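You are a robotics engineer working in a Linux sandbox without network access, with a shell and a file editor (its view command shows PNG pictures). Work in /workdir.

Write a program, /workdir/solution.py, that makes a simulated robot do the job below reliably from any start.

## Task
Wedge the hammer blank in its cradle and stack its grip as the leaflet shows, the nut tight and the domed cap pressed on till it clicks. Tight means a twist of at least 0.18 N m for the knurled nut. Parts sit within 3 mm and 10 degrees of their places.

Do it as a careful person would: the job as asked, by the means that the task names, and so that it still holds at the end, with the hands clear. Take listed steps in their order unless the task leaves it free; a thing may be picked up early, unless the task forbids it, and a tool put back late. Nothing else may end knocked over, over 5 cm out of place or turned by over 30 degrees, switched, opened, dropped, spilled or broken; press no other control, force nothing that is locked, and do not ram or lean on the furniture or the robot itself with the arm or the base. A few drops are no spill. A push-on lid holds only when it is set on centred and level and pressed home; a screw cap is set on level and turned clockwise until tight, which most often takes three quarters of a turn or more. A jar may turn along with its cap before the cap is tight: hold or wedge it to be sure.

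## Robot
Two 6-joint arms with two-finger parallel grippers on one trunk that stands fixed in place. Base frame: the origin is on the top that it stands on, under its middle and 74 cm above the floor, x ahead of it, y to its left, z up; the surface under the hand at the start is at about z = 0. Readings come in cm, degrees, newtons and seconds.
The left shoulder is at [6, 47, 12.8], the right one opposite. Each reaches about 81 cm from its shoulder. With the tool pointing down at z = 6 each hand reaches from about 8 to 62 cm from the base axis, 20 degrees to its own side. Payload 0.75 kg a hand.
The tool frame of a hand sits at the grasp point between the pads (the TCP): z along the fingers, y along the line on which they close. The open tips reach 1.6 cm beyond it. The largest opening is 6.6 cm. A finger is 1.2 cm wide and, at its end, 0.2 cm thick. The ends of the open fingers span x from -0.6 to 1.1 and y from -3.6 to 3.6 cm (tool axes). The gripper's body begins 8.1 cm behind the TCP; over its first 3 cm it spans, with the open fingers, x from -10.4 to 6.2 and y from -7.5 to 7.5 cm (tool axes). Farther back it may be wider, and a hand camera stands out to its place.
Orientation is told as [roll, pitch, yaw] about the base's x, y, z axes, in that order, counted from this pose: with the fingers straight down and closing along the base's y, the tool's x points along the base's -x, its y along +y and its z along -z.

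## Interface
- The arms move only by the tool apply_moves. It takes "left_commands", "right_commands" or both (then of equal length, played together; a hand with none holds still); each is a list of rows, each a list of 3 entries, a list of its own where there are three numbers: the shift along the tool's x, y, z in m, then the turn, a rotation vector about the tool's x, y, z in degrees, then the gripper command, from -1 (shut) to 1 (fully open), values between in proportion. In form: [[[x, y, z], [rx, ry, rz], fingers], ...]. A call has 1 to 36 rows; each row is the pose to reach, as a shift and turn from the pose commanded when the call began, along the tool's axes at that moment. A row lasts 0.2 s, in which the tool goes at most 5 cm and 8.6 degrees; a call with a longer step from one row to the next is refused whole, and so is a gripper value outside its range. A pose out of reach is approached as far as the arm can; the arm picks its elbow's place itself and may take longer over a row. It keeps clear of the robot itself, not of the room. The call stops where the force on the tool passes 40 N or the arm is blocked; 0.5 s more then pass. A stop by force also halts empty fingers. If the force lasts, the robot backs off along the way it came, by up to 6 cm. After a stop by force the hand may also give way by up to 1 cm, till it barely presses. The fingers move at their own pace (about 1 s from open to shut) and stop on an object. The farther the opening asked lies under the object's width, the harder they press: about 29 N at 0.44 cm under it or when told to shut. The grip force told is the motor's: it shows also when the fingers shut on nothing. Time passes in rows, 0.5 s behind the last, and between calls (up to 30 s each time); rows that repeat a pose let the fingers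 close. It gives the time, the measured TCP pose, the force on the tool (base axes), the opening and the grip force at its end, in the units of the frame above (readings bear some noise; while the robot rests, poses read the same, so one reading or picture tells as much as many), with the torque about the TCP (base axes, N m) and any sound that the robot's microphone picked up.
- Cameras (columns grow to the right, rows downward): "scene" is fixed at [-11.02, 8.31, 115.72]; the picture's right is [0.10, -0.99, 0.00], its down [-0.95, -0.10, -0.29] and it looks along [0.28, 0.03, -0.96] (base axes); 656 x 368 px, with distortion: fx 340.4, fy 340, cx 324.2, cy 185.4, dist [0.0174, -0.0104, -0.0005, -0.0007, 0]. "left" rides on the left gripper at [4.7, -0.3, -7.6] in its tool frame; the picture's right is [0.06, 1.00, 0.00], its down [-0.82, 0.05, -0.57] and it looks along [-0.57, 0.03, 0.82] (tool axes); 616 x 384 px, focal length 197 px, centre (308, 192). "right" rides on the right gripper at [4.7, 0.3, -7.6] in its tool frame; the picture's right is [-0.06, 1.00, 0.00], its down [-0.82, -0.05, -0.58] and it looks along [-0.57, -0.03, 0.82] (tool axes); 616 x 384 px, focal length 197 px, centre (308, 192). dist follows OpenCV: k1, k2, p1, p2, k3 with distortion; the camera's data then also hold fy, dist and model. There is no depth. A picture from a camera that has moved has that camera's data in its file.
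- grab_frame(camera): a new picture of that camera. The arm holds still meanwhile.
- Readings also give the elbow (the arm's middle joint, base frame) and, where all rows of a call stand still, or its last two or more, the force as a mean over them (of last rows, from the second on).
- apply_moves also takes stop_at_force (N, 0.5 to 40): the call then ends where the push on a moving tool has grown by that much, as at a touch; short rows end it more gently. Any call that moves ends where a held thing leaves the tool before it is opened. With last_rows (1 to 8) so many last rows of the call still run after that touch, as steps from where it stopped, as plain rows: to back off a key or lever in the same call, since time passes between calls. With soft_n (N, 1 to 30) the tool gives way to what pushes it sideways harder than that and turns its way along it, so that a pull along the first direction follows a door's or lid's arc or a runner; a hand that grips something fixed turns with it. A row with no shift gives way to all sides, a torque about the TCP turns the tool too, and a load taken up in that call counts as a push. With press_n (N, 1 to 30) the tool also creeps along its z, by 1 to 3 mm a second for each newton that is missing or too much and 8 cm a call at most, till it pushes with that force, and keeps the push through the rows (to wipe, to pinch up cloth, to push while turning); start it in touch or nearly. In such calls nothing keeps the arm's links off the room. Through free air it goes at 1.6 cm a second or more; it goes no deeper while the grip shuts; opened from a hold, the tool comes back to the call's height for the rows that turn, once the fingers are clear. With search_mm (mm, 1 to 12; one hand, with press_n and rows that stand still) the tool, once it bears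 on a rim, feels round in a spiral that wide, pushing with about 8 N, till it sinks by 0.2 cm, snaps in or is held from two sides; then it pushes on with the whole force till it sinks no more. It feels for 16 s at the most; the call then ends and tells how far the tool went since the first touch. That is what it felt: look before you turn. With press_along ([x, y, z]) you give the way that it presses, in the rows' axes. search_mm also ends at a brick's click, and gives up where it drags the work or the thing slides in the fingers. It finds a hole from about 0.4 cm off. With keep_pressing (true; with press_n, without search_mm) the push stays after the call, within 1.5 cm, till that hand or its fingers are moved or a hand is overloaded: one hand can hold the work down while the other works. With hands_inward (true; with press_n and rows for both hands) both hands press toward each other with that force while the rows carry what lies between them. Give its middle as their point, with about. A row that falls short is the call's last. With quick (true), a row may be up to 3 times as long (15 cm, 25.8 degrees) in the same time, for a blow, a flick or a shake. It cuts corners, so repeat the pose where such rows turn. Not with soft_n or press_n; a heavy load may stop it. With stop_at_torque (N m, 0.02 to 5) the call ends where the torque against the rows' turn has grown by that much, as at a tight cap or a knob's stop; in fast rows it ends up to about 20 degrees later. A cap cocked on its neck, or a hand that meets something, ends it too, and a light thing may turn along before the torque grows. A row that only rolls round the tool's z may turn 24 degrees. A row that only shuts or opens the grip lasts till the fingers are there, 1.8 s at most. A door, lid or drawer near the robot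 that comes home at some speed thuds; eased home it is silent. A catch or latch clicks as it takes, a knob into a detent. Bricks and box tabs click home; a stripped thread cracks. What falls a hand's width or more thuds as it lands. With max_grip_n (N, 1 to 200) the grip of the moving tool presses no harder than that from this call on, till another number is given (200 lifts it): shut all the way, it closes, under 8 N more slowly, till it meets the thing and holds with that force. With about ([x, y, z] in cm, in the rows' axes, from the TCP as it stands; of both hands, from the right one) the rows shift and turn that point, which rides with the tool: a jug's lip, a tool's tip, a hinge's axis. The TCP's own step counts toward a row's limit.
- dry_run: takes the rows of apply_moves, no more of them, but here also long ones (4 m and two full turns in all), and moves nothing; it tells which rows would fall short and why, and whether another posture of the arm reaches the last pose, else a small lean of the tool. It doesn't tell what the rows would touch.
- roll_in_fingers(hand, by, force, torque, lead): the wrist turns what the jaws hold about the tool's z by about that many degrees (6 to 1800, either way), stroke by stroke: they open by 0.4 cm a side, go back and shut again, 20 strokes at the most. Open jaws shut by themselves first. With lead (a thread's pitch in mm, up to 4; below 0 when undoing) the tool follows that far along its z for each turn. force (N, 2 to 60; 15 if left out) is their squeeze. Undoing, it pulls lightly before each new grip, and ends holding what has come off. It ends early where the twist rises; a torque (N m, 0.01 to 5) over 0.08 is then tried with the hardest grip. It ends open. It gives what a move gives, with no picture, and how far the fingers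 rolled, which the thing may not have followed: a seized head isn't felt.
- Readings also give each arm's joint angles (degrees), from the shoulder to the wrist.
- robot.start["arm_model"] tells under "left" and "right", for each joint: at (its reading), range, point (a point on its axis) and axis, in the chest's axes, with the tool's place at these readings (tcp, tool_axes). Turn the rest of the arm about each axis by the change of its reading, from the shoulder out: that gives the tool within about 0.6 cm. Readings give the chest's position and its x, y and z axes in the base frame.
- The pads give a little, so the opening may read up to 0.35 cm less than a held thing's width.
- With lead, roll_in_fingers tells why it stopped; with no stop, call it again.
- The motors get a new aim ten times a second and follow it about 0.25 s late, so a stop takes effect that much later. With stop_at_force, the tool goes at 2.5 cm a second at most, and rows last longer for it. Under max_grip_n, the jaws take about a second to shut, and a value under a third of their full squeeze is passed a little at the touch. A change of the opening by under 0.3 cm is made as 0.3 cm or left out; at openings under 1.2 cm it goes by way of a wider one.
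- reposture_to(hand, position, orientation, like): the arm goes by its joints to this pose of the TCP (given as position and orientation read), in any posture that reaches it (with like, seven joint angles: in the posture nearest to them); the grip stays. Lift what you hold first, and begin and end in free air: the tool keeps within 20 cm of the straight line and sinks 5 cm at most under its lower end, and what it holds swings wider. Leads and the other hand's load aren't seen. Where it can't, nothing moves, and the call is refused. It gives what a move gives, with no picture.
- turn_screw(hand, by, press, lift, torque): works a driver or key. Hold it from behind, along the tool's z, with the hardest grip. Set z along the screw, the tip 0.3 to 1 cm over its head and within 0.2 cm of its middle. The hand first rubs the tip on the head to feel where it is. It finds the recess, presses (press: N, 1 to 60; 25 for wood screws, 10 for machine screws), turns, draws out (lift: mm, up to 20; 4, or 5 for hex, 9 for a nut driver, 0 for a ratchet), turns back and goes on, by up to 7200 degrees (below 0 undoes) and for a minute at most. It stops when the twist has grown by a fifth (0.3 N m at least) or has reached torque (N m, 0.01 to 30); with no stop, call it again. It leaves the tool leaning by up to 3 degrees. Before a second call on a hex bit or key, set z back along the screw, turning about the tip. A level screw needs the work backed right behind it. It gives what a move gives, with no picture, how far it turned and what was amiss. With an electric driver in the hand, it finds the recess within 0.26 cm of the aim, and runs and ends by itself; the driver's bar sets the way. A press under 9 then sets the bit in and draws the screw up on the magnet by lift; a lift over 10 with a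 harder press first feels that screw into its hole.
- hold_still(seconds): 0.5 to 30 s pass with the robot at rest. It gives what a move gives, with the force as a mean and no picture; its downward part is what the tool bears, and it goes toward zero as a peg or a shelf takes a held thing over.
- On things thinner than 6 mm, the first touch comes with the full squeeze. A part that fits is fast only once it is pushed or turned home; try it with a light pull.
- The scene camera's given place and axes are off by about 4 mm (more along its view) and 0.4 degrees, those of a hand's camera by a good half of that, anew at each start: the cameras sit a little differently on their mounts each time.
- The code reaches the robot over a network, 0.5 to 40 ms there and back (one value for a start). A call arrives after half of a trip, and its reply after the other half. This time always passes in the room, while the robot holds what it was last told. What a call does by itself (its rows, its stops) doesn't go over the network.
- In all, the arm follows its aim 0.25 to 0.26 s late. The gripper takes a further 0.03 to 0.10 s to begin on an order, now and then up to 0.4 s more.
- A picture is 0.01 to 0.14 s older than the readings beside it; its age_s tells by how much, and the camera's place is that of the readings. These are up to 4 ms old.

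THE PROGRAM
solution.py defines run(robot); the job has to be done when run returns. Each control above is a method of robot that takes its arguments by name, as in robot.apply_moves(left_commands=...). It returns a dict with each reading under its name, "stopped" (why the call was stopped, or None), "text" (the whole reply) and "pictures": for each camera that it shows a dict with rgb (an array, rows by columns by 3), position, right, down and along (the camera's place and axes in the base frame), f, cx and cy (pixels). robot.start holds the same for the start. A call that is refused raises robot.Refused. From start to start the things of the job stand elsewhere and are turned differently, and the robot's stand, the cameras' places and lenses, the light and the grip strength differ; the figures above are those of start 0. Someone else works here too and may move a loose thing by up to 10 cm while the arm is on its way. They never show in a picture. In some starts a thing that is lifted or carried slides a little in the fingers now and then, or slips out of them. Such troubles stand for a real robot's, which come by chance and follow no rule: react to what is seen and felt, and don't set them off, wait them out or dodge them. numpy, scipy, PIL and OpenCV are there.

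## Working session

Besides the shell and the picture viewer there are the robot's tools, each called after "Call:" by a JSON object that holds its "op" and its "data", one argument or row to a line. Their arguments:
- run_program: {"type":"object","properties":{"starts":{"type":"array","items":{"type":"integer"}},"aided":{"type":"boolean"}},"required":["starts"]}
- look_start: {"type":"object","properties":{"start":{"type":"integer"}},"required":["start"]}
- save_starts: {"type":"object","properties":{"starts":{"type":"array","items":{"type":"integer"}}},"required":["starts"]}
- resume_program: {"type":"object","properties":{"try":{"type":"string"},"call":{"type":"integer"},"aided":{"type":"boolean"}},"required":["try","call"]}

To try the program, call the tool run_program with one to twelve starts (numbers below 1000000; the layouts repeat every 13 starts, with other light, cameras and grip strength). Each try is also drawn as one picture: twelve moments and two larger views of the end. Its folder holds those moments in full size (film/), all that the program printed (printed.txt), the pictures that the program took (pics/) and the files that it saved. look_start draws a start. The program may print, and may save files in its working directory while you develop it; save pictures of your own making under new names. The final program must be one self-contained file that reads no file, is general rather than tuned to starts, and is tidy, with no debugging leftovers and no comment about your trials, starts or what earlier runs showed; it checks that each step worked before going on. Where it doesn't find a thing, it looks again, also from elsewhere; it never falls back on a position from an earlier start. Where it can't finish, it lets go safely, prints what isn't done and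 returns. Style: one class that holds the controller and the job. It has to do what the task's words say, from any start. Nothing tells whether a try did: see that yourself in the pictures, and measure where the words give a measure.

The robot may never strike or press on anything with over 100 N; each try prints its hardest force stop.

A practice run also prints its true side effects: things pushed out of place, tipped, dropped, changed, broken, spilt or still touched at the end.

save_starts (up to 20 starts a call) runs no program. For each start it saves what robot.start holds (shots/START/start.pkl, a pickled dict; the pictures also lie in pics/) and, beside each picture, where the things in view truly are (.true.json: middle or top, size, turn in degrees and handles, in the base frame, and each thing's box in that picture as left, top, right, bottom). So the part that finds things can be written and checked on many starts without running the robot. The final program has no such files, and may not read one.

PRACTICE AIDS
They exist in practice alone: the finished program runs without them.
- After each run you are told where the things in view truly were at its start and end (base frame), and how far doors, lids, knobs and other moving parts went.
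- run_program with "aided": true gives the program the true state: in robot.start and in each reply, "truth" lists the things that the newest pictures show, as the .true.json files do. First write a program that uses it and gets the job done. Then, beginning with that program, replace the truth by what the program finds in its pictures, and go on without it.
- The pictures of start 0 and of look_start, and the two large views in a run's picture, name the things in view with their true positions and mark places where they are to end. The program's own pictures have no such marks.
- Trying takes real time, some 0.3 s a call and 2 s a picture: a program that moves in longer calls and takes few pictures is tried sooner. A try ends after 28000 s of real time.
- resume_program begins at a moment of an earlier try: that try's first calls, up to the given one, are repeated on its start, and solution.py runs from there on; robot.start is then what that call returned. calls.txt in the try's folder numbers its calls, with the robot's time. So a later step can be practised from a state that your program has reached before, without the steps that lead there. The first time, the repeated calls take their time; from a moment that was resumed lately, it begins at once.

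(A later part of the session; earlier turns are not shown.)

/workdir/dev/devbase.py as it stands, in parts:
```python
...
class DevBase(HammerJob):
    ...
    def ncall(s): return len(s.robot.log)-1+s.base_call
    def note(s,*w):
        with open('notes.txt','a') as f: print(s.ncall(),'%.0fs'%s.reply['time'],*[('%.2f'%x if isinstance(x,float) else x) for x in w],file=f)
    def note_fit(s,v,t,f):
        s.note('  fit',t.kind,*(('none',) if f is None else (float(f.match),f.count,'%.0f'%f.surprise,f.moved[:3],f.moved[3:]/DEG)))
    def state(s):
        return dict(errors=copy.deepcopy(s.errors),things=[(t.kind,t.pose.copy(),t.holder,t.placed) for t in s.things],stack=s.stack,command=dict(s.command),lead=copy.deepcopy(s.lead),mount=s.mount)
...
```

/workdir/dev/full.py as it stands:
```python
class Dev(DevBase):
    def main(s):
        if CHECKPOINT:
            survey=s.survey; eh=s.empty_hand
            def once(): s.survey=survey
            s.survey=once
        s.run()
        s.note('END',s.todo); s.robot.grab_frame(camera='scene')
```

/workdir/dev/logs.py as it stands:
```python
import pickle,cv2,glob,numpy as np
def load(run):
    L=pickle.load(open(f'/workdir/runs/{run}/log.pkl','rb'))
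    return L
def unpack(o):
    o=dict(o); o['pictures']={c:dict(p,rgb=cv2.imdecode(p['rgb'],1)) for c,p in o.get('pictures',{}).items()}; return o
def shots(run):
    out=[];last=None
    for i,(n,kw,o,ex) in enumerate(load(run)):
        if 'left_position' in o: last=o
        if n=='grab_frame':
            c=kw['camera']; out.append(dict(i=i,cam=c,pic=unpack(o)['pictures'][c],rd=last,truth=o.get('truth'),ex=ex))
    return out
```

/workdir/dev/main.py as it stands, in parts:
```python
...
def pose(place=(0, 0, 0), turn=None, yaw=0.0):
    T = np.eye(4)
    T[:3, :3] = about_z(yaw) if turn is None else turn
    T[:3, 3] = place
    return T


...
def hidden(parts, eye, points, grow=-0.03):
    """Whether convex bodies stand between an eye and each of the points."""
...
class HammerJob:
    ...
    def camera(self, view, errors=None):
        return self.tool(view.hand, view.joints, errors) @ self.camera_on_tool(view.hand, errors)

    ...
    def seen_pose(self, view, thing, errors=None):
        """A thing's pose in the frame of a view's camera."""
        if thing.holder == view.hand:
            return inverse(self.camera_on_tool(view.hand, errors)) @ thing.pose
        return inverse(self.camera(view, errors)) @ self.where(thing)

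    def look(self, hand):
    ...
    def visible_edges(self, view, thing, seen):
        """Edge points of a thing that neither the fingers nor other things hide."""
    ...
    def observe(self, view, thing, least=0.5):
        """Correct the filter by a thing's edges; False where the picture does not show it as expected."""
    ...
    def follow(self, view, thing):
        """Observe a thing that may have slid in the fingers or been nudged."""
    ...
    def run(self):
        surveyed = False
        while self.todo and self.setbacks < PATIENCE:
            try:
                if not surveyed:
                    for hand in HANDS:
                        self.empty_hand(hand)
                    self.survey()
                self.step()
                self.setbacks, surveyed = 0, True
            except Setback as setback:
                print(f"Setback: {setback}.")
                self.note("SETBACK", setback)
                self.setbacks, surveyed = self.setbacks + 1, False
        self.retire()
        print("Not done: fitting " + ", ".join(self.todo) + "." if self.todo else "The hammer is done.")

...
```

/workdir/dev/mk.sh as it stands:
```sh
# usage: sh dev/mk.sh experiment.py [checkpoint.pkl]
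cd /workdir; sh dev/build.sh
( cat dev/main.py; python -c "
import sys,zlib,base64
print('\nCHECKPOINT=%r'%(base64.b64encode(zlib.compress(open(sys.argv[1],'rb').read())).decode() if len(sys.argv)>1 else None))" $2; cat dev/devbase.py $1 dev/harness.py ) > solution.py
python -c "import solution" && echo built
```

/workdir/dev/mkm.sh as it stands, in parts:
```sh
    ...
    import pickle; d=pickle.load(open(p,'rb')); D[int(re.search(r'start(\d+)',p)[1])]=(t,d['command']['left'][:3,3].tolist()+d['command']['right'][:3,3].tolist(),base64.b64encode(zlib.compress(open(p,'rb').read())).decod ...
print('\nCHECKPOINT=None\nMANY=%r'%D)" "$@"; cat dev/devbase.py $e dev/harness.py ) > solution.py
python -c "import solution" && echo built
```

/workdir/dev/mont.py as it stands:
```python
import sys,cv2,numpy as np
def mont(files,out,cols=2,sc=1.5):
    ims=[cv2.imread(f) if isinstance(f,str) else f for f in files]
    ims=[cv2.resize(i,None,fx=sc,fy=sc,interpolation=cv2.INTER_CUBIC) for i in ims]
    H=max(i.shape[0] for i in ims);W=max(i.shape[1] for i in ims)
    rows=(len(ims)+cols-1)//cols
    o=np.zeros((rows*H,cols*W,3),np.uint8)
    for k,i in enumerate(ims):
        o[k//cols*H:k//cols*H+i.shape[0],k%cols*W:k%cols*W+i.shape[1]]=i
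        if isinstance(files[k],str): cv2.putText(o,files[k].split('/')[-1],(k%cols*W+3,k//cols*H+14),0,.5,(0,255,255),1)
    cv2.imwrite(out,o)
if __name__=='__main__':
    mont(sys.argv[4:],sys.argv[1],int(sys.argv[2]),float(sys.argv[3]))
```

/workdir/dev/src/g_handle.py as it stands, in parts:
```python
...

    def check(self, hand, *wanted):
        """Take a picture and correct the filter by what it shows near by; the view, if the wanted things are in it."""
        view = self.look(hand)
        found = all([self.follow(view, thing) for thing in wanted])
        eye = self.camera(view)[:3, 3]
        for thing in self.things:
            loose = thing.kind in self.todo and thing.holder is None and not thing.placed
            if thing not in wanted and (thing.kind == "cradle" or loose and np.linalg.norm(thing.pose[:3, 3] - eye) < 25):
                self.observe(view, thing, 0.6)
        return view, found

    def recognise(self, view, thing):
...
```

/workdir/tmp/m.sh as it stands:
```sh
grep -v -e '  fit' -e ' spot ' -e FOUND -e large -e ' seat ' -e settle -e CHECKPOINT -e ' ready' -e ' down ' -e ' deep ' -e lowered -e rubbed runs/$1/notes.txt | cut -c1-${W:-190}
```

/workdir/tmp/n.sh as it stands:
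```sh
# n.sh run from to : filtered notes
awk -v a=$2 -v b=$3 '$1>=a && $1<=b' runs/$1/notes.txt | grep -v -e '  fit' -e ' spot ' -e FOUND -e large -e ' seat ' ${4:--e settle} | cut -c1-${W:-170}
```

Call:
{"op": "resume_program", "data": {
  "try": "049_start124",
  "call": 75,
  "aided": true
}}

```text
start 124: the program ran to its end; ended at 328 s after 78 calls; force stops 0; side effects: none; picture: runs/050_start124/film.png
truly, at the start (base frame, cm): forged hammer blank middle [29.4, 23.2, 9.4], turned -107.0 degrees; oak wedge middle [22.3, -25.1, 2.3], turned -69.0 degrees; brass guard middle [1.7, -31.6, 0.4], turned -79.0 degrees; horn spacer middle [4.4, 10.4, 0.5], turned -49.0 degrees; fiber spacer middle [27.1, -20.6, 0.4], turned -114.0 degrees; leather washer middle [22.4, 29.2, 0.6], turned -99.0 degrees; leather washer middle [9.8, -21.5, 0.6], turned -90.0 degrees; bone ring middle [8.1, 25.6, 0.6], turned -103.0 degrees; leather washer middle [20.2, -34.4, 0.6], turned -88.0 degrees; leather washer middle [16.6, 16.7, 0.6], turned -89.0 degrees; fiber spacer middle [6.8, 31.2, 0.4], turned -36.0 degrees; horn spacer middle [11.6, -26.3, 0.5], turned -91.0 degrees; steel pommel middle [19.0, 22.9, 0.5], turned -101.0 degrees; knurled nut middle [16.6, -21.6, 0.6], turned -116.0 degrees; domed cap middle [27.1, -27.2, 0.8], turned -91.0 degrees; leaflet middle [48.5, 10.2, 13.3], turned -95.0 degrees
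truly, at the end (base frame, cm): forged hammer blank middle [18.0, -2.0, 10.2], turned -90.0 degrees; oak wedge middle [20.2, -2.0, 3.1], turned -90.0 degrees; brass guard middle [17.9, -2.0, 6.7], turned 89.0 degrees; horn spacer middle [4.4, 10.4, 0.5], turned -49.0 degrees; fiber spacer middle [27.1, -20.6, 0.4], turned -114.0 degrees; leather washer middle [22.4, 29.2, 0.6], turned -99.0 degrees; leather washer middle [9.8, -21.5, 0.6], turned -90.0 degrees; bone ring middle [8.1, 25.6, 0.6], turned -103.0 degrees; leather washer middle [20.2, -34.4, 0.6], turned -88.0 degrees; leather washer middle [16.6, 16.7, 0.6], turned -89.0 degrees; fiber spacer middle [6.8, 31.2, 0.4], turned -36.0 degrees; horn spacer middle [11.6, -26.3, 0.5], turned -91.0 degrees; steel pommel middle [19.0, 22.9, 0.5], turned -101.0 degrees; knurled nut middle [16.6, -21.6, 0.6], turned -116.0 degrees; domed cap middle [27.1, -27.2, 0.8], turned -91.0 degrees; leaflet middle [48.5, 10.2, 13.3], turned -95.0 degrees
Setback: the guard or the blank is not as expected.
Setback: the right arm was stopped in row 23 (right hand): the held thing left the tool; the commanded pose is now the measured one.
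calls 78 real 139 cpu 32
```

```bash
cd /workdir; sh tmp/m.sh 050_start124; cat runs/050_start124/calls.txt | sed -n 90,104p; python - <<'E'
import sys;sys.path.insert(0,'/workdir/dev')
from viz import *
L=load('050_start124')
for i in range(17,30):
    n,kw,o,ex=L[i]
    print(i+75,n,{k:o[k] for k in ('right_position','right_orientation','right_grip_width','heard') if k in o}, [(t['centre']) for t in o.get('truth',[]) if 'guard' in t['name']])
E
```

```text
77 151s trip guard right berth 2.35
79 158s recognise guard 5.42 [-0.12  5.59 -2.82 -2.52 -1.17 -1.06  1.06  0.4  -1.97]
84 164s width guard 2.88 3.00
92 178s SETBACK the guard or the blank is not as expected
97 196s HEARD thud
97 196s STOP stopped in row 23 (right hand): the held thing left the tool; the commanded pose is now the measured one
97 196s SETBACK the right arm was stopped in row 23 (right hand): the held thing left the tool; the commanded pose is now the measured one
128 264s lean 1203.21 1323.38 [0. 0. 0. 0. 0. 0.]
130 291s trip guard right berth 0.65
132 295s recognise guard 5.96 [-1.27  5.9  -2.96 -2.56  0.05 -0.13 -0.69  2.15 -4.02]
136 301s width guard 2.88 3.00
152 327s confirm guard True [ 0.01 -0.01  0.03] [([17.9, -2.0, 6.7], 89.0, [4.0, 3.0, 0.8])]
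152 327s END ['horn', 'fiber', 'leather', 'leather', 'bone', 'leather', 'leather', 'fiber', 'horn', 'pommel', 'nut', 'cap']
90 176.8 s apply_moves
91 178.2 s apply_moves
92 178.2 s grab_frame
93 179.2 s apply_moves
94 181.2 s apply_moves
95 181.2 s grab_frame
96 190.0 s apply_moves
97 195.5 s apply_moves
98 196.5 s apply_moves
99 200.0 s apply_moves
100 208.4 s apply_moves
101 210.8 s apply_moves
102 212.5 s apply_moves
103 212.5 s grab_frame
104 213.7 s apply_moves
92 grab_frame {} [[17.8, -1.9, 20.5]]
93 apply_moves {'right_position': [17.81, -2.53, 22.25], 'right_orientation': [0.2, 20.9, -90.8], 'right_grip_width': 2.88} [[17.8, -1.8, 20.5]]
94 apply_moves {'right_position': [17.88, -2.59, 27.13], 'right_orientation': [0.2, 20.7, -90.9], 'right_grip_width': 2.88} [[17.8, -1.9, 25.4]]
95 grab_frame {} [[17.8, -1.9, 25.4]]
96 apply_moves {'right_position': [18.34, -10.33, 18.33], 'right_orientation': [-16.1, -8.9, 109.7], 'right_grip_width': 2.88} [[18.8, -10.5, 16.4]]
97 apply_moves {'right_position': [18.15, -14.66, 5.95], 'right_orientation': [-1.9, 20.4, -151.1], 'right_grip_width': 0.0, 'heard': 'thud'} [[19.1, -14.6, 0.4]]
98 apply_moves {'right_position': [18.15, -14.66, 5.95], 'right_orientation': [-1.9, 20.4, -151.1], 'right_grip_width': 0.0} [[19.1, -14.6, 0.4]]
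99 apply_moves {'right_position': [18.41, -15.22, 27.53], 'right_orientation': [-2.6, 21.0, -152.0], 'right_grip_width': 0.0} [[19.1, -14.6, 0.4]]
100 apply_moves {'right_position': [27.41, -35.34, 33.23], 'right_orientation': [-1.1, -1.8, 31.2], 'right_grip_width': 0.0} [[19.1, -14.6, 0.4]]
101 apply_moves {'right_position': [27.23, -37.19, 29.09], 'right_orientation': [0.3, -0.6, 13.5], 'right_grip_width': 0.0} [[19.1, -14.6, 0.4]]
102 apply_moves {'right_position': [27.23, -37.25, 29.1], 'right_orientation': [0.1, -0.4, 13.5], 'right_grip_width': 6.6} [[19.1, -14.6, 0.4]]
103 grab_frame {} [[19.1, -14.6, 0.4]]
104 apply_moves {'right_position': [27.23, -37.24, 29.11], 'right_orientation': [0.1, -0.4, 13.5], 'right_grip_width': 6.6} [[19.1, -14.6, 0.4]]
```

```bash
cd /workdir; python - <<'E'
import sys
sys.path.insert(0,'/workdir/dev'); from ed import sub
sub('g_', '''    def check(self, hand, *wanted):
        """Take a picture and correct the filter by what it shows near by; the view, if the wanted things are in it."""
        view = self.look(hand)
        found = all([self.follow(view, thing) for thing in wanted])
        eye = self.camera(view)[:3, 3]
        for thing in self.things:
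            loose = thing.kind in self.todo and thing.holder is None and not thing.placed
            if thing not in wanted and (thing.kind == "cradle" or loose and np.linalg.norm(thing.pose[:3, 3] - eye) < 25):
                self.observe(view, thing, 0.6)
        return view, found
''','''    def check(self, hand, thing, base=None):
        """Take a picture and correct the filter by what it shows near by.

        Tell the view, and whether it shows the thing as expected, and its counterpart too where that is not hidden.
        """
        view = self.look(hand)
        found = self.follow(view, thing)
        if base is not None and len(self.visible_edges(view, base, self.seen_pose(view, base))[0]) >= 20:
            found &= self.follow(view, base)
        eye = self.camera(view)[:3, 3]
        for other in self.things:
            loose = other.kind in self.todo and other.holder is None and not other.placed
            if other not in (thing, base) and (other.kind == "cradle" or loose and np.linalg.norm(other.pose[:3, 3] - eye) < 25):
                self.observe(view, other, 0.6)
        return view, found
''')
sub('h_','''            except Setback as setback:
                print(f"Setback: {setback}.")
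                self.note("SETBACK", setback)
''','''            except Exception as setback:
                print(f"Setback: {setback}.")
                self.note("SETBACK", setback)
''')
sub('h_','''            except Setback as setback:
                print(f"The {hand} hand stays where it is: {setback}.")''','''            except Exception as setback:
                print(f"The {hand} hand stays where it is: {setback}.")''')
s=open('dev/devbase.py').read()
s=s.replace('''    def note(s,*w):
''','''    def note(s,*w):
        if w[0]=='SETBACK' and not isinstance(w[1],Setback):
            if isinstance(w[1],SystemError): raise w[1]
            w=('BUG',_tb.format_exc()); print('BUG')
''')
open('dev/devbase.py','w').write(s)
E
grep -n "self.check(" dev/src/*.py
```

```text
dev/src/g_handle.py:34:            view, found = self.check(hand, thing)
dev/src/g_handle.py:66:        if not self.check(hand, thing)[1]:
dev/src/g_handle.py:88:        self.check(hand, thing)
dev/src/g_handle.py:119:            self.check(hand, thing)
dev/src/h_job.py:7:        if not self.check(thing.holder, thing, base)[1]:
dev/src/h_job.py:26:        self.check(hand, base)
dev/src/h_job.py:196:        if not self.check(hand, nut)[1]:
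dev/src/h_job.py:257:        found = self.check(hand, thing)[1]
```

```bash
cd /workdir; sh dev/mk.sh dev/full.py; mkdir -p tmp/src_051; cp dev/src/* tmp/src_051/; df -h /workdir | tail -1; du -sh runs
```

```text
built
/dev/vda        252G  8.5G   73G  11% /
6.4G	runs
```

Call:
{"op": "run_program", "data": {
  "starts": [131,132,133,134,135,136,137,138,139,140],
  "aided": true
}}

```text
start 131: the program ran to its end; ended at 1017 s after 555 calls; force stops 0; side effects: none; picture: runs/051_start131/film.png
truly, at the start (base frame, cm): forged hammer blank middle [34.4, 19.9, 9.4], turned -107.0 degrees; oak wedge middle [19.0, -22.1, 2.3], turned -70.0 degrees; brass guard middle [2.0, -26.2, 0.4], turned -84.0 degrees; horn spacer middle [12.4, 10.2, 0.5], turned -86.0 degrees; fiber spacer middle [27.5, -25.6, 0.4], turned -128.0 degrees; leather washer middle [28.9, 24.5, 0.6], turned -84.0 degrees; leather washer middle [7.4, -21.9, 0.6], turned -70.0 degrees; bone ring middle [1.0, 26.6, 0.6], turned -62.0 degrees; leather washer middle [24.5, -35.7, 0.6], turned -76.0 degrees; leather washer middle [4.8, 10.4, 0.6], turned -107.0 degrees; fiber spacer middle [16.4, 32.6, 0.4], turned -93.0 degrees; horn spacer middle [7.0, -27.9, 0.5], turned -77.0 degrees; steel pommel middle [22.5, 28.7, 0.5], turned -65.0 degrees; knurled nut middle [13.2, -21.8, 0.6], turned -116.0 degrees; domed cap middle [29.3, -21.0, 0.8], turned -110.0 degrees; mug middle [49.0, -49.5, 4.8], turned -99.0 degrees
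truly, at the end (base frame, cm): forged hammer blank middle [18.0, -2.0, 10.2], turned -90.0 degrees; oak wedge middle [20.1, -2.0, 3.1], turned 89.0 degrees; brass guard middle [18.0, -2.0, 6.7], turned 89.0 degrees; horn spacer middle [18.0, -2.0, 7.6], turned -88.0 degrees; fiber spacer middle [18.0, -2.0, 8.5], turned -90.0 degrees; leather washer middle [18.0, -2.0, 12.8], turned -90.0 degrees; leather washer middle [18.0, -2.0, 10.5], turned -90.0 degrees; bone ring middle [18.0, -2.0, 11.7], turned 90.0 degrees; leather washer middle [18.0, -2.0, 13.9], turned 90.0 degrees; leather washer middle [18.0, -2.0, 9.4], turned -90.0 degrees; fiber spacer middle [18.0, -2.0, 14.9], turned 90.0 degrees; steel pommel middle [18.0, -2.0, 16.8], turned -90.0 degrees; knurled nut middle [18.0, -2.0, 17.8], turned 163.0 degrees; domed cap middle [18.0, -2.0, 19.5], turned -56.0 degrees; grip chart middle [43.3, -29.2, 13.3], turned -81.0 degrees; mug middle [49.0, -49.5, 4.8], turned -99.0 degrees
The hammer is done.
calls 555 real 1294 cpu 66

start 132: the program ran to its end; ended at 1011 s after 564 calls; force stops 0; side effects: none; picture: runs/051_start132/film.png
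truly, at the start (base frame, cm): forged hammer blank middle [25.9, 16.5, 9.4], turned -80.0 degrees; oak wedge middle [33.9, -8.0, 2.3], turned -89.0 degrees; brass guard middle [8.8, -33.3, 0.4], turned -145.0 degrees; horn spacer middle [0.2, 10.4, 0.5], turned -102.0 degrees; fiber spacer middle [20.0, -19.2, 0.4], turned -107.0 degrees; leather washer middle [26.2, 30.7, 0.6], turned -67.0 degrees; leather washer middle [2.6, -17.8, 0.6], turned -37.0 degrees; bone ring middle [10.1, 30.4, 0.6], turned -87.0 degrees; leather washer middle [8.8, -20.0, 0.6], turned -69.0 degrees; leather washer middle [17.4, 19.6, 0.6], turned -81.0 degrees; fiber spacer middle [20.1, 28.8, 0.4], turned -70.0 degrees; horn spacer middle [21.3, -25.5, 0.5], turned -44.0 degrees; steel pommel middle [2.0, 28.8, 0.5], turned -100.0 degrees; knurled nut middle [11.6, -9.1, 0.6], turned -59.0 degrees; domed cap middle [14.9, -14.4, 0.8], turned -84.0 degrees; mug middle [49.0, -44.5, 4.8], turned -99.0 degrees
truly, at the end (base frame, cm): forged hammer blank middle [18.0, 3.0, 10.2], turned -91.0 degrees; oak wedge middle [20.2, 3.1, 3.1], turned 90.0 degrees; brass guard middle [18.0, 3.0, 6.7], turned 88.0 degrees; horn spacer middle [18.0, 3.0, 7.6], turned -87.0 degrees; fiber spacer middle [18.0, 3.0, 8.5], turned -87.0 degrees; leather washer middle [18.0, 3.0, 13.9], turned -91.0 degrees; leather washer middle [18.0, 3.0, 12.8], turned -91.0 degrees; bone ring middle [18.0, 3.0, 11.7], turned 89.0 degrees; leather washer middle [18.0, 3.0, 9.4], turned -90.0 degrees; steel pommel middle [18.0, 3.1, 16.7], turned 88.0 degrees; knurled nut middle [18.0, 3.0, 17.8], turned 76.0 degrees; domed cap middle [18.0, 3.0, 19.5], turned -85.0 degrees; grip chart middle [40.6, -23.3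, 13.3], turned -100.0 degrees; leaflet middle [45.2, 18.5, 13.3], turned -88.0 degrees; mug middle [49.0, -44.5, 4.8], turned -99.0 degrees; masking tape middle [49.0, 50.5, 1.3], turned -81.0 degrees
Setback: the guard is not where it was.
The hammer is done.
calls 564 real 1307 cpu 100

start 133: the program ran to its end; ended at 994 s after 575 calls; force stops 0; side effects: none; picture: runs/051_start133/film.png
truly, at the start (base frame, cm): forged hammer blank middle [23.1, 23.9, 9.4], turned -91.0 degrees; oak wedge middle [33.9, -8.3, 2.3], turned -127.0 degrees; brass guard middle [-3.1, -29.1, 0.4], turned -116.0 degrees; horn spacer middle [3.3, 11.4, 0.5], turned -57.0 degrees; fiber spacer middle [7.0, -22.2, 0.4], turned -58.0 degrees; leather washer middle [6.6, 21.1, 0.6], turned -86.0 degrees; bone ring middle [-1.2, 23.8, 0.6], turned -72.0 degrees; leather washer middle [7.8, -34.2, 0.6], turned -71.0 degrees; leather washer middle [12.3, 17.0, 0.6], turned -95.0 degrees; fiber spacer middle [5.7, 34.4, 0.4], turned -52.0 degrees; horn spacer middle [1.4, -17.0, 0.5], turned -116.0 degrees; steel pommel middle [28.9, 15.6, 0.5], turned -87.0 degrees; knurled nut middle [17.9, -22.4, 0.6], turned -108.0 degrees; domed cap middle [21.5, -28.6, 0.8], turned -107.0 degrees; mug middle [49.0, -49.5, 4.8], turned -99.0 degrees; grip chart middle [41.0, -25.7, 13.3], turned -65.0 degrees
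truly, at the end (base frame, cm): forged hammer blank middle [18.0, -2.0, 10.2], turned -90.0 degrees; oak wedge middle [20.1, -2.0, 3.1], turned 90.0 degrees; brass guard middle [18.0, -2.0, 6.7], turned 90.0 degrees; horn spacer middle [18.0, -2.0, 7.6], turned -90.0 degrees; fiber spacer middle [18.0, -2.0, 8.5], turned -90.0 degrees; leather washer middle [18.0, -2.0, 12.8], turned -91.0 degrees; leather washer middle [18.0, -2.0, 9.4], turned -90.0 degrees; bone ring middle [18.0, -1.9, 11.7], turned 90.0 degrees; leather washer middle [18.0, -1.9, 13.9], turned 89.0 degrees; leather washer middle [18.0, -1.9, 10.5], turned -90.0 degrees; fiber spacer middle [18.0, -2.0, 14.9], turned 87.0 degrees; horn spacer middle [18.0, -1.9, 15.8], turned -91.0 degrees; steel pommel middle [18.0, -1.9, 16.8], turned -91.0 degrees; knurled nut middle [18.0, -2.0, 17.8], turned -166.0 degrees; domed cap middle [18.0, -2.0, 19.5], turned -76.0 degrees; grip chart middle [41.0, -25.7, 13.3], turned -65.0 degrees
The hammer is done.
calls 575 real 1334 cpu 75

start 134: the program ran to its end; ended at 1231 s after 461 calls; force stops 0; side effects: none; picture: runs/051_start134/film.png
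truly, at the start (base frame, cm): forged hammer blank middle [27.2, 24.1, 9.4], turned -89.0 degrees; oak wedge middle [28.5, -13.6, 2.3], turned -110.0 degrees; brass guard middle [7.3, -32.8, 0.4], turned -115.0 degrees; horn spacer middle [11.7, 9.7, 0.5], turned -113.0 degrees; fiber spacer middle [20.7, -22.4, 0.4], turned -110.0 degrees; leather washer middle [26.8, 40.1, 0.6], turned -124.0 degrees; leather washer middle [5.9, -19.9, 0.6], turned -70.0 degrees; bone ring middle [7.1, 29.0, 0.6], turned -79.0 degrees; leather washer middle [13.8, -33.1, 0.6], turned -60.0 degrees; leather washer middle [5.2, 8.9, 0.6], turned -134.0 degrees; fiber spacer middle [11.8, 29.6, 0.4], turned -92.0 degrees; horn spacer middle [17.8, -15.5, 0.5], turned -94.0 degrees; steel pommel middle [17.6, 28.2, 0.5], turned -94.0 degrees; knurled nut middle [3.1, -14.6, 0.6], turned -92.0 degrees; domed cap middle [19.9, -27.2, 0.8], turned -65.0 degrees; mug middle [49.0, -44.5, 4.8], turned -99.0 degrees
truly, at the end (base frame, cm): forged hammer blank middle [18.0, 2.9, 10.2], turned -90.0 degrees; oak wedge middle [20.2, 3.1, 3.1], turned 90.0 degrees; brass guard middle [18.0, 2.9, 6.7], turned -89.0 degrees; horn spacer middle [18.0, 2.9, 7.6], turned -86.0 degrees; fiber spacer middle [20.7, -22.4, 0.4], turned -110.0 degrees; leather washer middle [26.8, 40.1, 0.6], turned -124.0 degrees; leather washer middle [5.9, -19.9, 0.6], turned -70.0 degrees; bone ring middle [7.1, 29.0, 0.6], turned -79.0 degrees; leather washer middle [13.8, -33.1, 0.6], turned -60.0 degrees; leather washer middle [5.2, 8.9, 0.6], turned -134.0 degrees; fiber spacer middle [11.8, 29.6, 0.4], turned -92.0 degrees; horn spacer middle [18.0, 2.9, 8.6], turned -88.0 degrees; steel pommel middle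 [17.6, 28.2, 0.5], turned -94.0 degrees; knurled nut middle [3.1, -14.6, 0.6], turned -92.0 degrees; domed cap middle [19.9, -27.2, 0.8], turned -65.0 degrees; leaflet middle [45.1, 19.3, 13.3], turned -90.0 degrees
Setback: the guard is not where it was.
Setback: the horn is not in its place.
Setback: the horn is not in its place.
Setback: the horn was not found.
Setback: the horn is not where it was.
Setback: no grasp brings the horn to its place.
Setback: the horn is not where it was.
Setback: the horn is not where it was.
Not done: fitting horn, fiber, leather, leather, bone, leather, leather, fiber, horn, pommel, nut, cap.
calls 461 real 1477 cpu 437

start 135: the program ran to its end; ended at 872 s after 491 calls; force stops 0; side effects: none; picture: runs/051_start135/film.png
truly, at the start (base frame, cm): forged hammer blank middle [31.3, 12.5, 9.4], turned -74.0 degrees; oak wedge middle [14.0, -12.5, 2.3], turned -121.0 degrees; brass guard middle [2.7, -29.9, 0.4], turned -109.0 degrees; horn spacer middle [8.7, 22.1, 0.5], turned -66.0 degrees; fiber spacer middle [10.0, -22.9, 0.4], turned -122.0 degrees; leather washer middle [22.0, 19.9, 0.6], turned -143.0 degrees; leather washer middle [5.3, -10.6, 0.6], turned -63.0 degrees; bone ring middle [1.6, 13.5, 0.6], turned -96.0 degrees; leather washer middle [10.1, -32.8, 0.6], turned -95.0 degrees; leather washer middle [8.6, 4.8, 0.6], turned -87.0 degrees; fiber spacer middle [7.1, 30.1, 0.4], turned -104.0 degrees; horn spacer middle [21.3, -33.1, 0.5], turned -91.0 degrees; steel pommel middle [16.1, 25.7, 0.5], turned -82.0 degrees; knurled nut middle [19.2, -16.3, 0.6], turned -95.0 degrees; domed cap middle [21.7, -28.1, 0.8], turned -113.0 degrees; mug middle [49.0, -49.5, 4.8],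 turned -99.0 degrees
truly, at the end (base frame, cm): forged hammer blank middle [18.0, -2.0, 10.2], turned -91.0 degrees; oak wedge middle [20.1, -2.0, 3.1], turned -90.0 degrees; brass guard middle [18.0, -2.0, 6.7], turned 89.0 degrees; horn spacer middle [18.0, -2.0, 7.6], turned 92.0 degrees; fiber spacer middle [18.0, -2.0, 8.5], turned -91.0 degrees; leather washer middle [18.0, -1.9, 12.8], turned -92.0 degrees; leather washer middle [18.0, -1.9, 10.5], turned -92.0 degrees; bone ring middle [18.0, -1.9, 11.7], turned -92.0 degrees; leather washer middle [18.0, -1.9, 13.9], turned 88.0 degrees; leather washer middle [18.0, -1.9, 9.4], turned -92.0 degrees; steel pommel middle [18.0, -1.9, 16.8], turned 89.0 degrees; knurled nut middle [18.0, -2.0, 17.8], turned -159.0 degrees; domed cap middle [18.0, -2.0, 19.5], turned -98.0 degrees; grip chart middle [39.4, -27.5, 13.3], turned -108.0 degrees; mug middle [49.0, -49.5, 4.8], turned -99.0 degrees; masking tape middle [49.0, 45.5, 1.3], turned -81.0 degrees
The hammer is done.
calls 491 real 1122 cpu 58

start 136: the program ran to its end; ended at 1087 s after 622 calls; force stops 0; side effects: none; picture: runs/051_start136/film.png
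truly, at the start (base frame, cm): forged hammer blank middle [25.6, 14.0, 9.4], turned -68.0 degrees; oak wedge middle [16.4, -20.3, 2.3], turned -130.0 degrees; horn spacer middle [7.7, 4.5, 0.5], turned -52.0 degrees; fiber spacer middle [6.5, -20.8, 0.4], turned -124.0 degrees; leather washer middle [20.3, 33.2, 0.6], turned -92.0 degrees; leather washer middle [14.4, -14.1, 0.6], turned -35.0 degrees; bone ring middle [1.1, 19.2, 0.6], turned -65.0 degrees; leather washer middle [8.8, -30.6, 0.6], turned -81.0 degrees; leather washer middle [16.1, 17.6, 0.6], turned -130.0 degrees; fiber spacer middle [7.6, 33.8, 0.4], turned -94.0 degrees; horn spacer middle [20.5, -26.1, 0.5], turned -79.0 degrees; steel pommel middle [15.9, 26.1, 0.5], turned -115.0 degrees; knurled nut middle [6.5, -8.6, 0.6], turned -86.0 degrees; domed cap middle [29.3, -21.2, 0.8], turned -109.0 degrees; leaflet middle [42.5, 11.1, 13.3], turned -96.0 degrees; masking tape middle [49.0, 45.5, 1.3], turned -81.0 degrees
truly, at the end (base frame, cm): forged hammer blank middle [18.0, -2.0, 10.2], turned -91.0 degrees; oak wedge middle [20.2, -2.0, 3.1], turned 90.0 degrees; brass guard middle [18.0, -2.0, 6.7], turned -92.0 degrees; horn spacer middle [18.0, -1.9, 7.6], turned 88.0 degrees; fiber spacer middle [18.0, -1.9, 8.5], turned -92.0 degrees; leather washer middle [18.0, -1.9, 13.9], turned 88.0 degrees; leather washer middle [18.0, -1.9, 9.4], turned -90.0 degrees; bone ring middle [18.0, -1.9, 11.7], turned -92.0 degrees; leather washer middle [18.0, -1.9, 12.8], turned 88.0 degrees; leather washer middle [18.0, -1.9, 10.5], turned -90.0 degrees; fiber spacer middle [18.0, -2.0, 14.9], turned -90.0 degrees; horn spacer middle [18.0, -2.0, 15.8], turned -92.0 degrees; steel pommel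 middle [18.0, -1.9, 16.7], turned 88.0 degrees; knurled nut middle [18.0, -2.0, 17.8], turned 168.0 degrees; domed cap middle [18.0, -2.0, 19.5], turned -82.0 degrees; grip chart middle [44.4, -25.3, 13.3], turned -102.0 degrees
Setback: the left arm was stopped in row 7 (left hand): the held thing left the tool; the commanded pose is now the measured one.
The hammer is done.
calls 622 real 1362 cpu 89

start 137: the program ran to its end; ended at 919 s after 515 calls; force stops 0; side effects: none; picture: runs/051_start137/film.png
truly, at the start (base frame, cm): forged hammer blank middle [29.4, 23.2, 9.4], turned -107.0 degrees; oak wedge middle [22.3, -25.1, 2.3], turned -69.0 degrees; brass guard middle [1.7, -31.6, 0.4], turned -79.0 degrees; horn spacer middle [4.4, 10.4, 0.5], turned -49.0 degrees; fiber spacer middle [27.1, -20.6, 0.4], turned -114.0 degrees; leather washer middle [22.4, 29.2, 0.6], turned -99.0 degrees; leather washer middle [9.8, -21.5, 0.6], turned -90.0 degrees; bone ring middle [8.1, 25.6, 0.6], turned -103.0 degrees; leather washer middle [20.2, -34.4, 0.6], turned -88.0 degrees; leather washer middle [16.6, 16.7, 0.6], turned -89.0 degrees; fiber spacer middle [6.8, 31.2, 0.4], turned -36.0 degrees; horn spacer middle [11.6, -26.3, 0.5], turned -91.0 degrees; steel pommel middle [19.0, 22.9, 0.5], turned -101.0 degrees; mug middle [49.0, -49.5, 4.8], turned -99.0 degrees; grip chart middle [47.0, -27.8, 13.3], turned -69.0 degrees; masking tape middle [49.0, 45.5, 1.3], turned -81.0 degrees
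truly, at the end (base frame, cm): forged hammer blank middle [18.0, -2.0, 10.2], turned -90.0 degrees; oak wedge middle [20.2, -1.9, 3.1], turned -90.0 degrees; brass guard middle [18.0, -2.1, 6.7], turned 90.0 degrees; horn spacer middle [18.0, -2.1, 7.6], turned -93.0 degrees; fiber spacer middle [18.0, -2.1, 8.5], turned -93.0 degrees; leather washer middle [18.0, -2.1, 12.8], turned -91.0 degrees; leather washer middle [18.0, -2.1, 10.5], turned -91.0 degrees; bone ring middle [18.0, -2.1, 11.7], turned 90.0 degrees; leather washer middle [18.0, -2.1, 13.9], turned 89.0 degrees; leather washer middle [18.0, -2.1, 9.4], turned -91.0 degrees; fiber spacer middle [18.0, -2.0, 14.9], turned 89.0 degrees; horn spacer middle [18.0, -2.0, 15.8], turned 89.0 degrees; steel pommel middle [18.0, -2.1, 16.8], turned -92.0 degrees; knurled nut middle [18.0, -2.0, 17.8], turned 176.0 degrees; domed cap middle [18.0, -2.0, 19.5], turned -59.0 degrees; grip chart middle [47.0, -27.8, 13.3], turned -69.0 degrees
The hammer is done.
calls 515 real 1234 cpu 59

start 138: the program ran to its end; ended at 852 s after 334 calls; force stops 0; side effects: none; picture: runs/051_start138/film.png
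truly, at the start (base frame, cm): forged hammer blank middle [25.5, 27.1, 9.4], turned -64.0 degrees; oak wedge middle [19.1, -13.4, 2.3], turned -57.0 degrees; brass guard middle [0.4, -34.7, 0.4], turned -140.0 degrees; horn spacer middle [3.1, 9.6, 0.5], turned -92.0 degrees; fiber spacer middle [6.6, -12.3, 0.4], turned -94.0 degrees; leather washer middle [-2.2, 33.1, 0.6], turned -116.0 degrees; leather washer middle [9.7, -18.9, 0.6], turned -78.0 degrees; bone ring middle [-4.5, 23.6, 0.6], turned -79.0 degrees; leather washer middle [17.8, -25.1, 0.6], turned -82.0 degrees; leather washer middle [10.0, 16.0, 0.6], turned -80.0 degrees; fiber spacer middle [14.4, 33.2, 0.4], turned -83.0 degrees; horn spacer middle [-3.3, -11.7, 0.5], turned -71.0 degrees; steel pommel middle [9.5, 28.9, 0.5], turned -93.0 degrees; knurled nut middle [13.2, -13.3, 0.6], turned -77.0 degrees; domed cap middle [23.9, -21.9, 0.8], turned -102.0 degrees; leaflet middle [44.3, 12.8, 13.3], turned -91.0 degrees
truly, at the end (base frame, cm): forged hammer blank middle [13.0, 3.0, 10.2], turned -91.0 degrees; oak wedge middle [15.1, 3.0, 3.1], turned 88.0 degrees; brass guard middle [3.5, -34.7, 0.4], turned -89.0 degrees; horn spacer middle [3.1, 9.6, 0.5], turned -92.0 degrees; fiber spacer middle [6.6, -12.3, 0.4], turned -94.0 degrees; leather washer middle [-2.2, 33.1, 0.6], turned -116.0 degrees; leather washer middle [9.7, -18.9, 0.6], turned -78.0 degrees; bone ring middle [-4.5, 23.6, 0.6], turned -79.0 degrees; leather washer middle [17.8, -25.1, 0.6], turned -82.0 degrees; leather washer middle [10.0, 16.0, 0.6], turned -80.0 degrees; fiber spacer middle [14.4, 33.2, 0.4], turned -83.0 degrees; horn spacer middle [-3.3, -11.7, 0.5], turned -71.0 degrees; steel pommel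 middle [9.5, 28.9, 0.5], turned -93.0 degrees; knurled nut middle [13.2, -13.3, 0.6], turned -77.0 degrees; domed cap middle [23.9, -21.9, 0.8], turned -102.0 degrees; grip chart middle [39.2, -24.1, 13.3], turned -88.0 degrees
Setback: the guard had to be drawn clear first.
Setback: the guard had to be drawn clear first.
Setback: the fingers did not close on the guard.
Setback: the guard had to be drawn clear first.
Setback: the guard had to be drawn clear first.
Setback: the guard had to be drawn clear first.
Setback: no grasp brings the guard to its place.
Not done: fitting guard, horn, fiber, leather, leather, bone, leather, leather, fiber, horn, pommel, nut, cap.
calls 334 real 893 cpu 209

start 139: the program ran to its end; ended at 1018 s after 565 calls; force stops 0; side effects: none; picture: runs/051_start139/film.png
truly, at the start (base frame, cm): forged hammer blank middle [32.4, 31.1, 9.4], turned -71.0 degrees; oak wedge middle [32.6, -6.5, 2.3], turned -105.0 degrees; brass guard middle [13.1, -33.0, 0.4], turned -135.0 degrees; horn spacer middle [1.3, 18.5, 0.5], turned -102.0 degrees; fiber spacer middle [28.2, -13.4, 0.4], turned -82.0 degrees; leather washer middle [23.0, 40.6, 0.6], turned -121.0 degrees; leather washer middle [16.9, -4.8, 0.6], turned -72.0 degrees; bone ring middle [5.3, 33.2, 0.6], turned -53.0 degrees; leather washer middle [3.3, -22.3, 0.6], turned -111.0 degrees; leather washer middle [13.5, 21.5, 0.6], turned -129.0 degrees; fiber spacer middle [18.0, 46.9, 0.4], turned -96.0 degrees; horn spacer middle [0.1, -9.1, 0.5], turned -51.0 degrees; steel pommel middle [24.2, 24.8, 0.5], turned -70.0 degrees; knurled nut middle [10.7, -4.7, 0.6], turned -104.0 degrees; domed cap middle [20.9, -13.9, 0.8], turned -111.0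 degrees; grip chart middle [50.9, -14.5, 13.3], turned -87.0 degrees
truly, at the end (base frame, cm): forged hammer blank middle [18.0, 8.0, 10.2], turned -90.0 degrees; oak wedge middle [20.1, 8.0, 3.1], turned 90.0 degrees; brass guard middle [17.9, 8.0, 6.7], turned 88.0 degrees; horn spacer middle [17.9, 8.0, 7.6], turned -90.0 degrees; fiber spacer middle [17.9, 8.0, 8.5], turned -90.0 degrees; leather washer middle [17.9, 8.0, 12.8], turned -91.0 degrees; leather washer middle [17.9, 8.0, 9.4], turned -91.0 degrees; bone ring middle [17.9, 8.0, 11.7], turned -91.0 degrees; leather washer middle [17.9, 8.0, 13.9], turned 89.0 degrees; leather washer middle [17.9, 8.0, 10.5], turned -91.0 degrees; fiber spacer middle [17.9, 8.0, 14.9], turned 89.0 degrees; steel pommel middle [17.9, 8.0, 16.8], turned -91.0 degrees; knurled nut middle [18.0, 8.0, 17.8], turned 74.0 degrees; domed cap middle [18.0, 8.0, 19.5], turned -63.0 degrees; mug middle [49.0, -39.5, 4.8], turned -99.0 degrees; leaflet middle [51.6, 19.7, 13.3], turned -91.0 degrees
Setback: the left arm was stopped in row 7 (left hand): the held thing left the tool; the commanded pose is now the measured one.
The hammer is done.
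calls 565 real 1359 cpu 81

start 140: the program ran to its end; ended at 1048 s after 582 calls; force stops 0; side effects: none; picture: runs/051_start140/film.png
truly, at the start (base frame, cm): forged hammer blank middle [24.4, 27.1, 9.4], turned -100.0 degrees; oak wedge middle [21.5, -14.3, 2.3], turned -120.0 degrees; horn spacer middle [12.1, 10.1, 0.5], turned -104.0 degrees; fiber spacer middle [25.8, -21.8, 0.4], turned -63.0 degrees; leather washer middle [15.6, 30.6, 0.6], turned -119.0 degrees; leather washer middle [1.7, -15.6, 0.6], turned -71.0 degrees; bone ring middle [-2.4, 13.8, 0.6], turned -104.0 degrees; leather washer middle [21.4, -37.6, 0.6], turned -94.0 degrees; leather washer middle [19.0, 11.1, 0.6], turned -97.0 degrees; fiber spacer middle [8.7, 20.3, 0.4], turned -51.0 degrees; horn spacer middle [8.5, -26.9, 0.5], turned -88.0 degrees; steel pommel middle [17.3, 23.6, 0.5], turned -82.0 degrees; knurled nut middle [19.8, -23.9, 0.6], turned -86.0 degrees; domed cap middle [25.8, -27.0, 0.8], turned -61.0 degrees; mug middle [49.0, -49.5, 4.8], turned -99.0 degrees; grip chart middle [39.6, -21.7, 13.3], turned -93.0 degrees
truly, at the end (base frame, cm): forged hammer blank middle [18.0, -2.0, 10.2], turned -89.0 degrees; oak wedge middle [20.1, -1.9, 3.1], turned 90.0 degrees; brass guard middle [18.0, -1.9, 6.7], turned 91.0 degrees; horn spacer middle [18.0, -2.0, 7.6], turned -90.0 degrees; fiber spacer middle [18.0, -1.9, 8.5], turned 90.0 degrees; leather washer middle [18.0, -1.9, 12.8], turned 90.0 degrees; leather washer middle [18.0, -1.9, 10.5], turned -91.0 degrees; bone ring middle [18.0, -1.9, 11.7], turned -91.0 degrees; leather washer middle [18.0, -2.0, 13.9], turned 90.0 degrees; leather washer middle [18.0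, -1.9, 9.4], turned -90.0 degrees; fiber spacer middle [18.0, -2.0, 14.9], turned -92.0 degrees; steel pommel middle [18.0, -1.9, 16.8], turned -90.0 degrees; knurled nut middle [18.0, -2.0, 17.8], turned -154.0 degrees; domed cap middle [18.0, -2.0, 19.5], turned -12.0 degrees; grip chart middle [39.6, -21.7, 13.3], turned -93.0 degrees; leaflet middle [39.1, 14.0, 13.3], turned -89.0 degrees
Setback: the leather is not where it was.
The hammer is done.
calls 582 real 1256 cpu 86
```

```bash
cd /workdir; W=220 sh tmp/n.sh 051_start134 125 260 | grep -v -e CHECKP | head -60; awk '$1>=150 && $1<=215' runs/051_start134/notes.txt | grep -e 'fit horn' -e 'seat' -e FOUND -e SLID | cut -c1-260
```

```text
129 300s trip guard right berth 0.62
131 305s recognise guard 4.88 [-1.48  5.15 -4.86 -4.23 -2.37 -1.53 -0.71  0.76 -5.68]
137 314s width guard 2.90 3.00
146 326s ready [0.02 0.03 0.33]
147 328s down [ 0.07 -0.07 -0.49]
148 329s deep [ 0.09 -0.   -0.94]
149 333s lowered 0.18
152 336s confirm guard True [ 0.01 -0.04  0.09] [([18.0, 2.9, 6.7], -89.0, [4.0, 3.0, 0.8])]
155 343s trip horn left berth 0.93
157 349s recognise horn 5.75 [-0.28  1.94  5.83  1.94  1.27  1.19  1.52  1.36  0.01]
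161 354s width horn 2.48 2.60
170 366s ready [-0.12  0.07  0.41]
171 369s down [ 0.09 -0.05 -0.41]
172 370s deep [ 0.03 -0.03 -0.86]
173 374s lowered 0.33
174 375s lowered 0.25
177 379s confirm horn False [ 0.01 -0.    0.  ] [([18.0, 2.9, 7.6], -88.0, [3.2, 2.6, 1.0]), ([17.8, -15.5, 0.5], -94.0, [3.2, 2.6, 1.0])]
177 379s SETBACK the horn is not in its place
206 440s lean 944.09 1041.22 [0. 0. 0. 0. 0. 0.]
230 527s lean 1570.79 1728.98 [0. 0. 0. 0. 0. 0.]
232 558s trip horn right berth 0.64
234 562s recognise horn 5.92 [-0.25  1.81  5.96  3.57  3.55  1.09  1.63  2.39  0.13]
240 571s width horn 2.48 2.60
248 581s ready [-0.1   0.05  0.43]
249 584s down [-0.   -0.04 -0.5 ]
250 585s deep [-0.05 -0.03 -0.95]
251 589s lowered -0.08
254 592s confirm horn False [ 0. -0. -0.] [([18.0, 2.9, 7.6], -86.0, [3.2, 2.6, 1.0]), ([18.0, 2.9, 8.6], -88.0, [3.2, 2.6, 1.0])]
254 592s SETBACK the horn is not in its place
157 349s   fit horn 0.60 86 0 [-0.1   0.03  0.06] [ 0.01 -0.   -1.53]
159 351s   fit horn 0.57 108 1 [0.02 0.01 0.03] [-0.01  0.01 -0.45]
163 356s   fit horn 0.64 98 1 [-0.01  0.01  0.05] [1.88 0.21 0.86]
165 361s   fit horn 0.58 97 0 [ 0.02  0.01 -0.02] [0.12 0.33 0.06]
168 364s   fit horn 0.64 97 1 [-0.    0.   -0.01] [ 0.04 -0.45 -0.99]
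177 379s   fit horn 0.41 57 8 [-0.    0.02  0.46] [-0.51 -1.51  0.45]
206 440s seat horn [ 1.29 -4.99  2.84  2.74  3.9   3.84  3.54  0.6   2.05  1.09  2.61  1.4 ]
206 440s   fit horn 0.52 42 0 [ 0.   -0.01 -0.16] [ 0.   -0.    0.34]
206 440s   fit horn 0.64 56 0 [ 0.03 -0.16 -0.02] [-0.   -0.   -0.79]
206 440s   fit horn 0.69 51 2 [0.01 0.   0.04] [-0.01  0.   -4.35]
206 440s seat horn [ 1.31 -4.97  2.82  3.12 -4.7   3.89  3.44  0.62  2.02  1.21  2.7   1.48]
206 440s FOUND cradle(18.7,3.2) leaflet(35.8,19.6) chart(38.0,-20.5) blank*(18.7,3.1) wedge*(20.8,3.3) horn(18.6,-15.2) fiber(12.4,29.8) fiber(21.4,-22.2) leather(27.5,40.2) leather(14.5,-32.9) leather(5.9,9.1) leather(6.6,-19.7) bone(7.8,29.2) pommel(18.3,28.
```

```bash
cd /workdir; W=200 sh tmp/m.sh 051_start138 | sed -n 8,60p; grep FOUND runs/051_start138/notes.txt | grep -o '^[0-9]* \|guard([^)]*)' | paste - -
```

```text
61 130s width wedge 3.48 3.60
99 209s confirm wedge True [ 0.04 -0.02  0.02] [([15.1, 3.0, 3.1], 88.0, [3.6, 1.6, 4.6])]
104 216s trip guard right room 2.30
106 224s recognise guard 6.21 [-0.29  6.27 -2.24 -2.58  0.12 -1.04 -1.15  2.92 -0.06]
112 237s SETBACK the guard had to be drawn clear first
141 301s lean 948.97 1042.92 [0. 0. 0. 0. 0. 0.]
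143 329s trip guard right room 2.64
145 333s recognise guard 5.39 [-1.9   5.6  -2.39 -2.43  0.17 -0.41 -0.54  1.14 -4.38]
150 345s SETBACK the guard had to be drawn clear first
179 405s lean 960.65 1058.17 [0. 0. 0. 0. 0. 0.]
181 431s trip guard right bench 1.31
183 435s recognise guard 7.72 [ 0.7   7.71 -2.75 -2.53  0.1  -1.35  0.37  2.79 -3.12]
187 441s width guard 0.00 3.28
188 442s SETBACK the fingers did not close on the guard
217 504s lean 934.42 1029.55 [0. 0. 0. 0. 0. 0.]
219 531s trip guard right room 10.48
221 535s recognise guard 5.46 [ 0.16  5.42 -2.12 -2.32 -1.21 -2.04 -0.89  1.84 -1.54]
226 548s SETBACK the guard had to be drawn clear first
255 607s lean 934.19 1029.41 [0. 0. 0. 0. 0. 0.]
257 635s trip guard right room 10.31
259 643s recognise guard 5.66 [-0.12  5.61 -1.09 -1.34  0.28  0.31  0.08  2.43  2.86]
264 655s SETBACK the guard had to be drawn clear first
293 718s lean 974.54 1072.97 [0. 0. 0. 0. 0. 0.]
295 749s trip guard right room 10.68
297 753s recognise guard 5.50 [-0.7   5.46 -2.5  -2.24 -0.58 -0.93 -0.71  1.71 -2.73]
302 765s SETBACK the guard had to be drawn clear first
331 825s lean 947.34 1040.45 [0. 0. 0. 0. 0. 0.]
331 825s SETBACK no grasp brings the guard to its place
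333 852s END ['guard', 'horn', 'fiber', 'leather', 'leather', 'bone', 'leather', 'leather', 'fiber', 'horn', 'pommel', 'nut', 'cap']
28 	guard(1.2,-34.7)
141 	guard(1.2,-34.7)
179 	guard(4.5,-32.3)
217 	guard(3.8,-34.8)
255 	guard(3.9,-34.8)
293 	guard(3.9,-34.8)
331 	guard(4.3,-34.8)
```

```bash
cd /workdir; python dev/pics.py 051_start134 3 2.0 180,440,100,330 152 177 254; cp tmp/a.png tmp/b.png; RAW=1 python dev/pics.py 051_start134 3 2.0 180,440,100,330 152 177 254; python -c "
import cv2,numpy as np
cv2.imwrite('tmp/a.png',np.vstack([cv2.imread('tmp/a.png'),cv2.imread('tmp/b.png')]))"; grep -h 'confirm' runs/04[279]_*/notes.txt runs/051*/notes.txt | grep -c True;  python - <<'E'
import glob,re,collections,numpy as np
R=collections.defaultdict(list)
for f in sorted(glob.glob('/workdir/runs/04[279]_*/notes.txt')+glob.glob('/workdir/runs/051*/notes.txt')):
    L=open(f).read().split('\n')
    for i,l in enumerate(L):
        m=re.match(r'(\d+) \S+ confirm (\w+) (\w+)',l)
        if m:
            for k in range(i-1,i-25,-1):
                n=re.match(r'(\d+) \S+\s+fit (\w+) ([\d.]+) (\d+)',L[k])
                if n and n[1]==m[1]: last=n
                elif not L[k].startswith(m[1]+' '): break
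            R[m[2]].append(float(last[3]))
for k,v in R.items(): print(k,len(v),np.sort(v)[:8],np.median(v))
E
```

```text
560
blank 40 [0.43 0.55 0.56 0.57 0.57 0.59 0.59 0.59] 0.675
wedge 40 [0.73 0.74 0.75 0.77 0.78 0.8  0.8  0.8 ] 0.86
guard 38 [0.75 0.75 0.77 0.78 0.78 0.78 0.79 0.79] 0.815
horn 76 [0.41 0.45 0.56 0.58 0.59 0.59 0.61 0.62] 0.74
fiber 74 [0.64 0.68 0.69 0.69 0.7  0.7  0.7  0.71] 0.77
leather 148 [0.59 0.6  0.61 0.62 0.64 0.64 0.65 0.65] 0.74
bone 37 [0.78 0.78 0.78 0.78 0.8  0.8  0.8  0.81] 0.83
pommel 37 [0.71 0.71 0.72 0.73 0.73 0.74 0.74 0.74] 0.77
nut 36 [0.6  0.61 0.66 0.7  0.72 0.72 0.73 0.73] 0.775
cap 36 [0.53 0.74 0.75 0.76 0.78 0.8  0.82 0.83] 0.89
```

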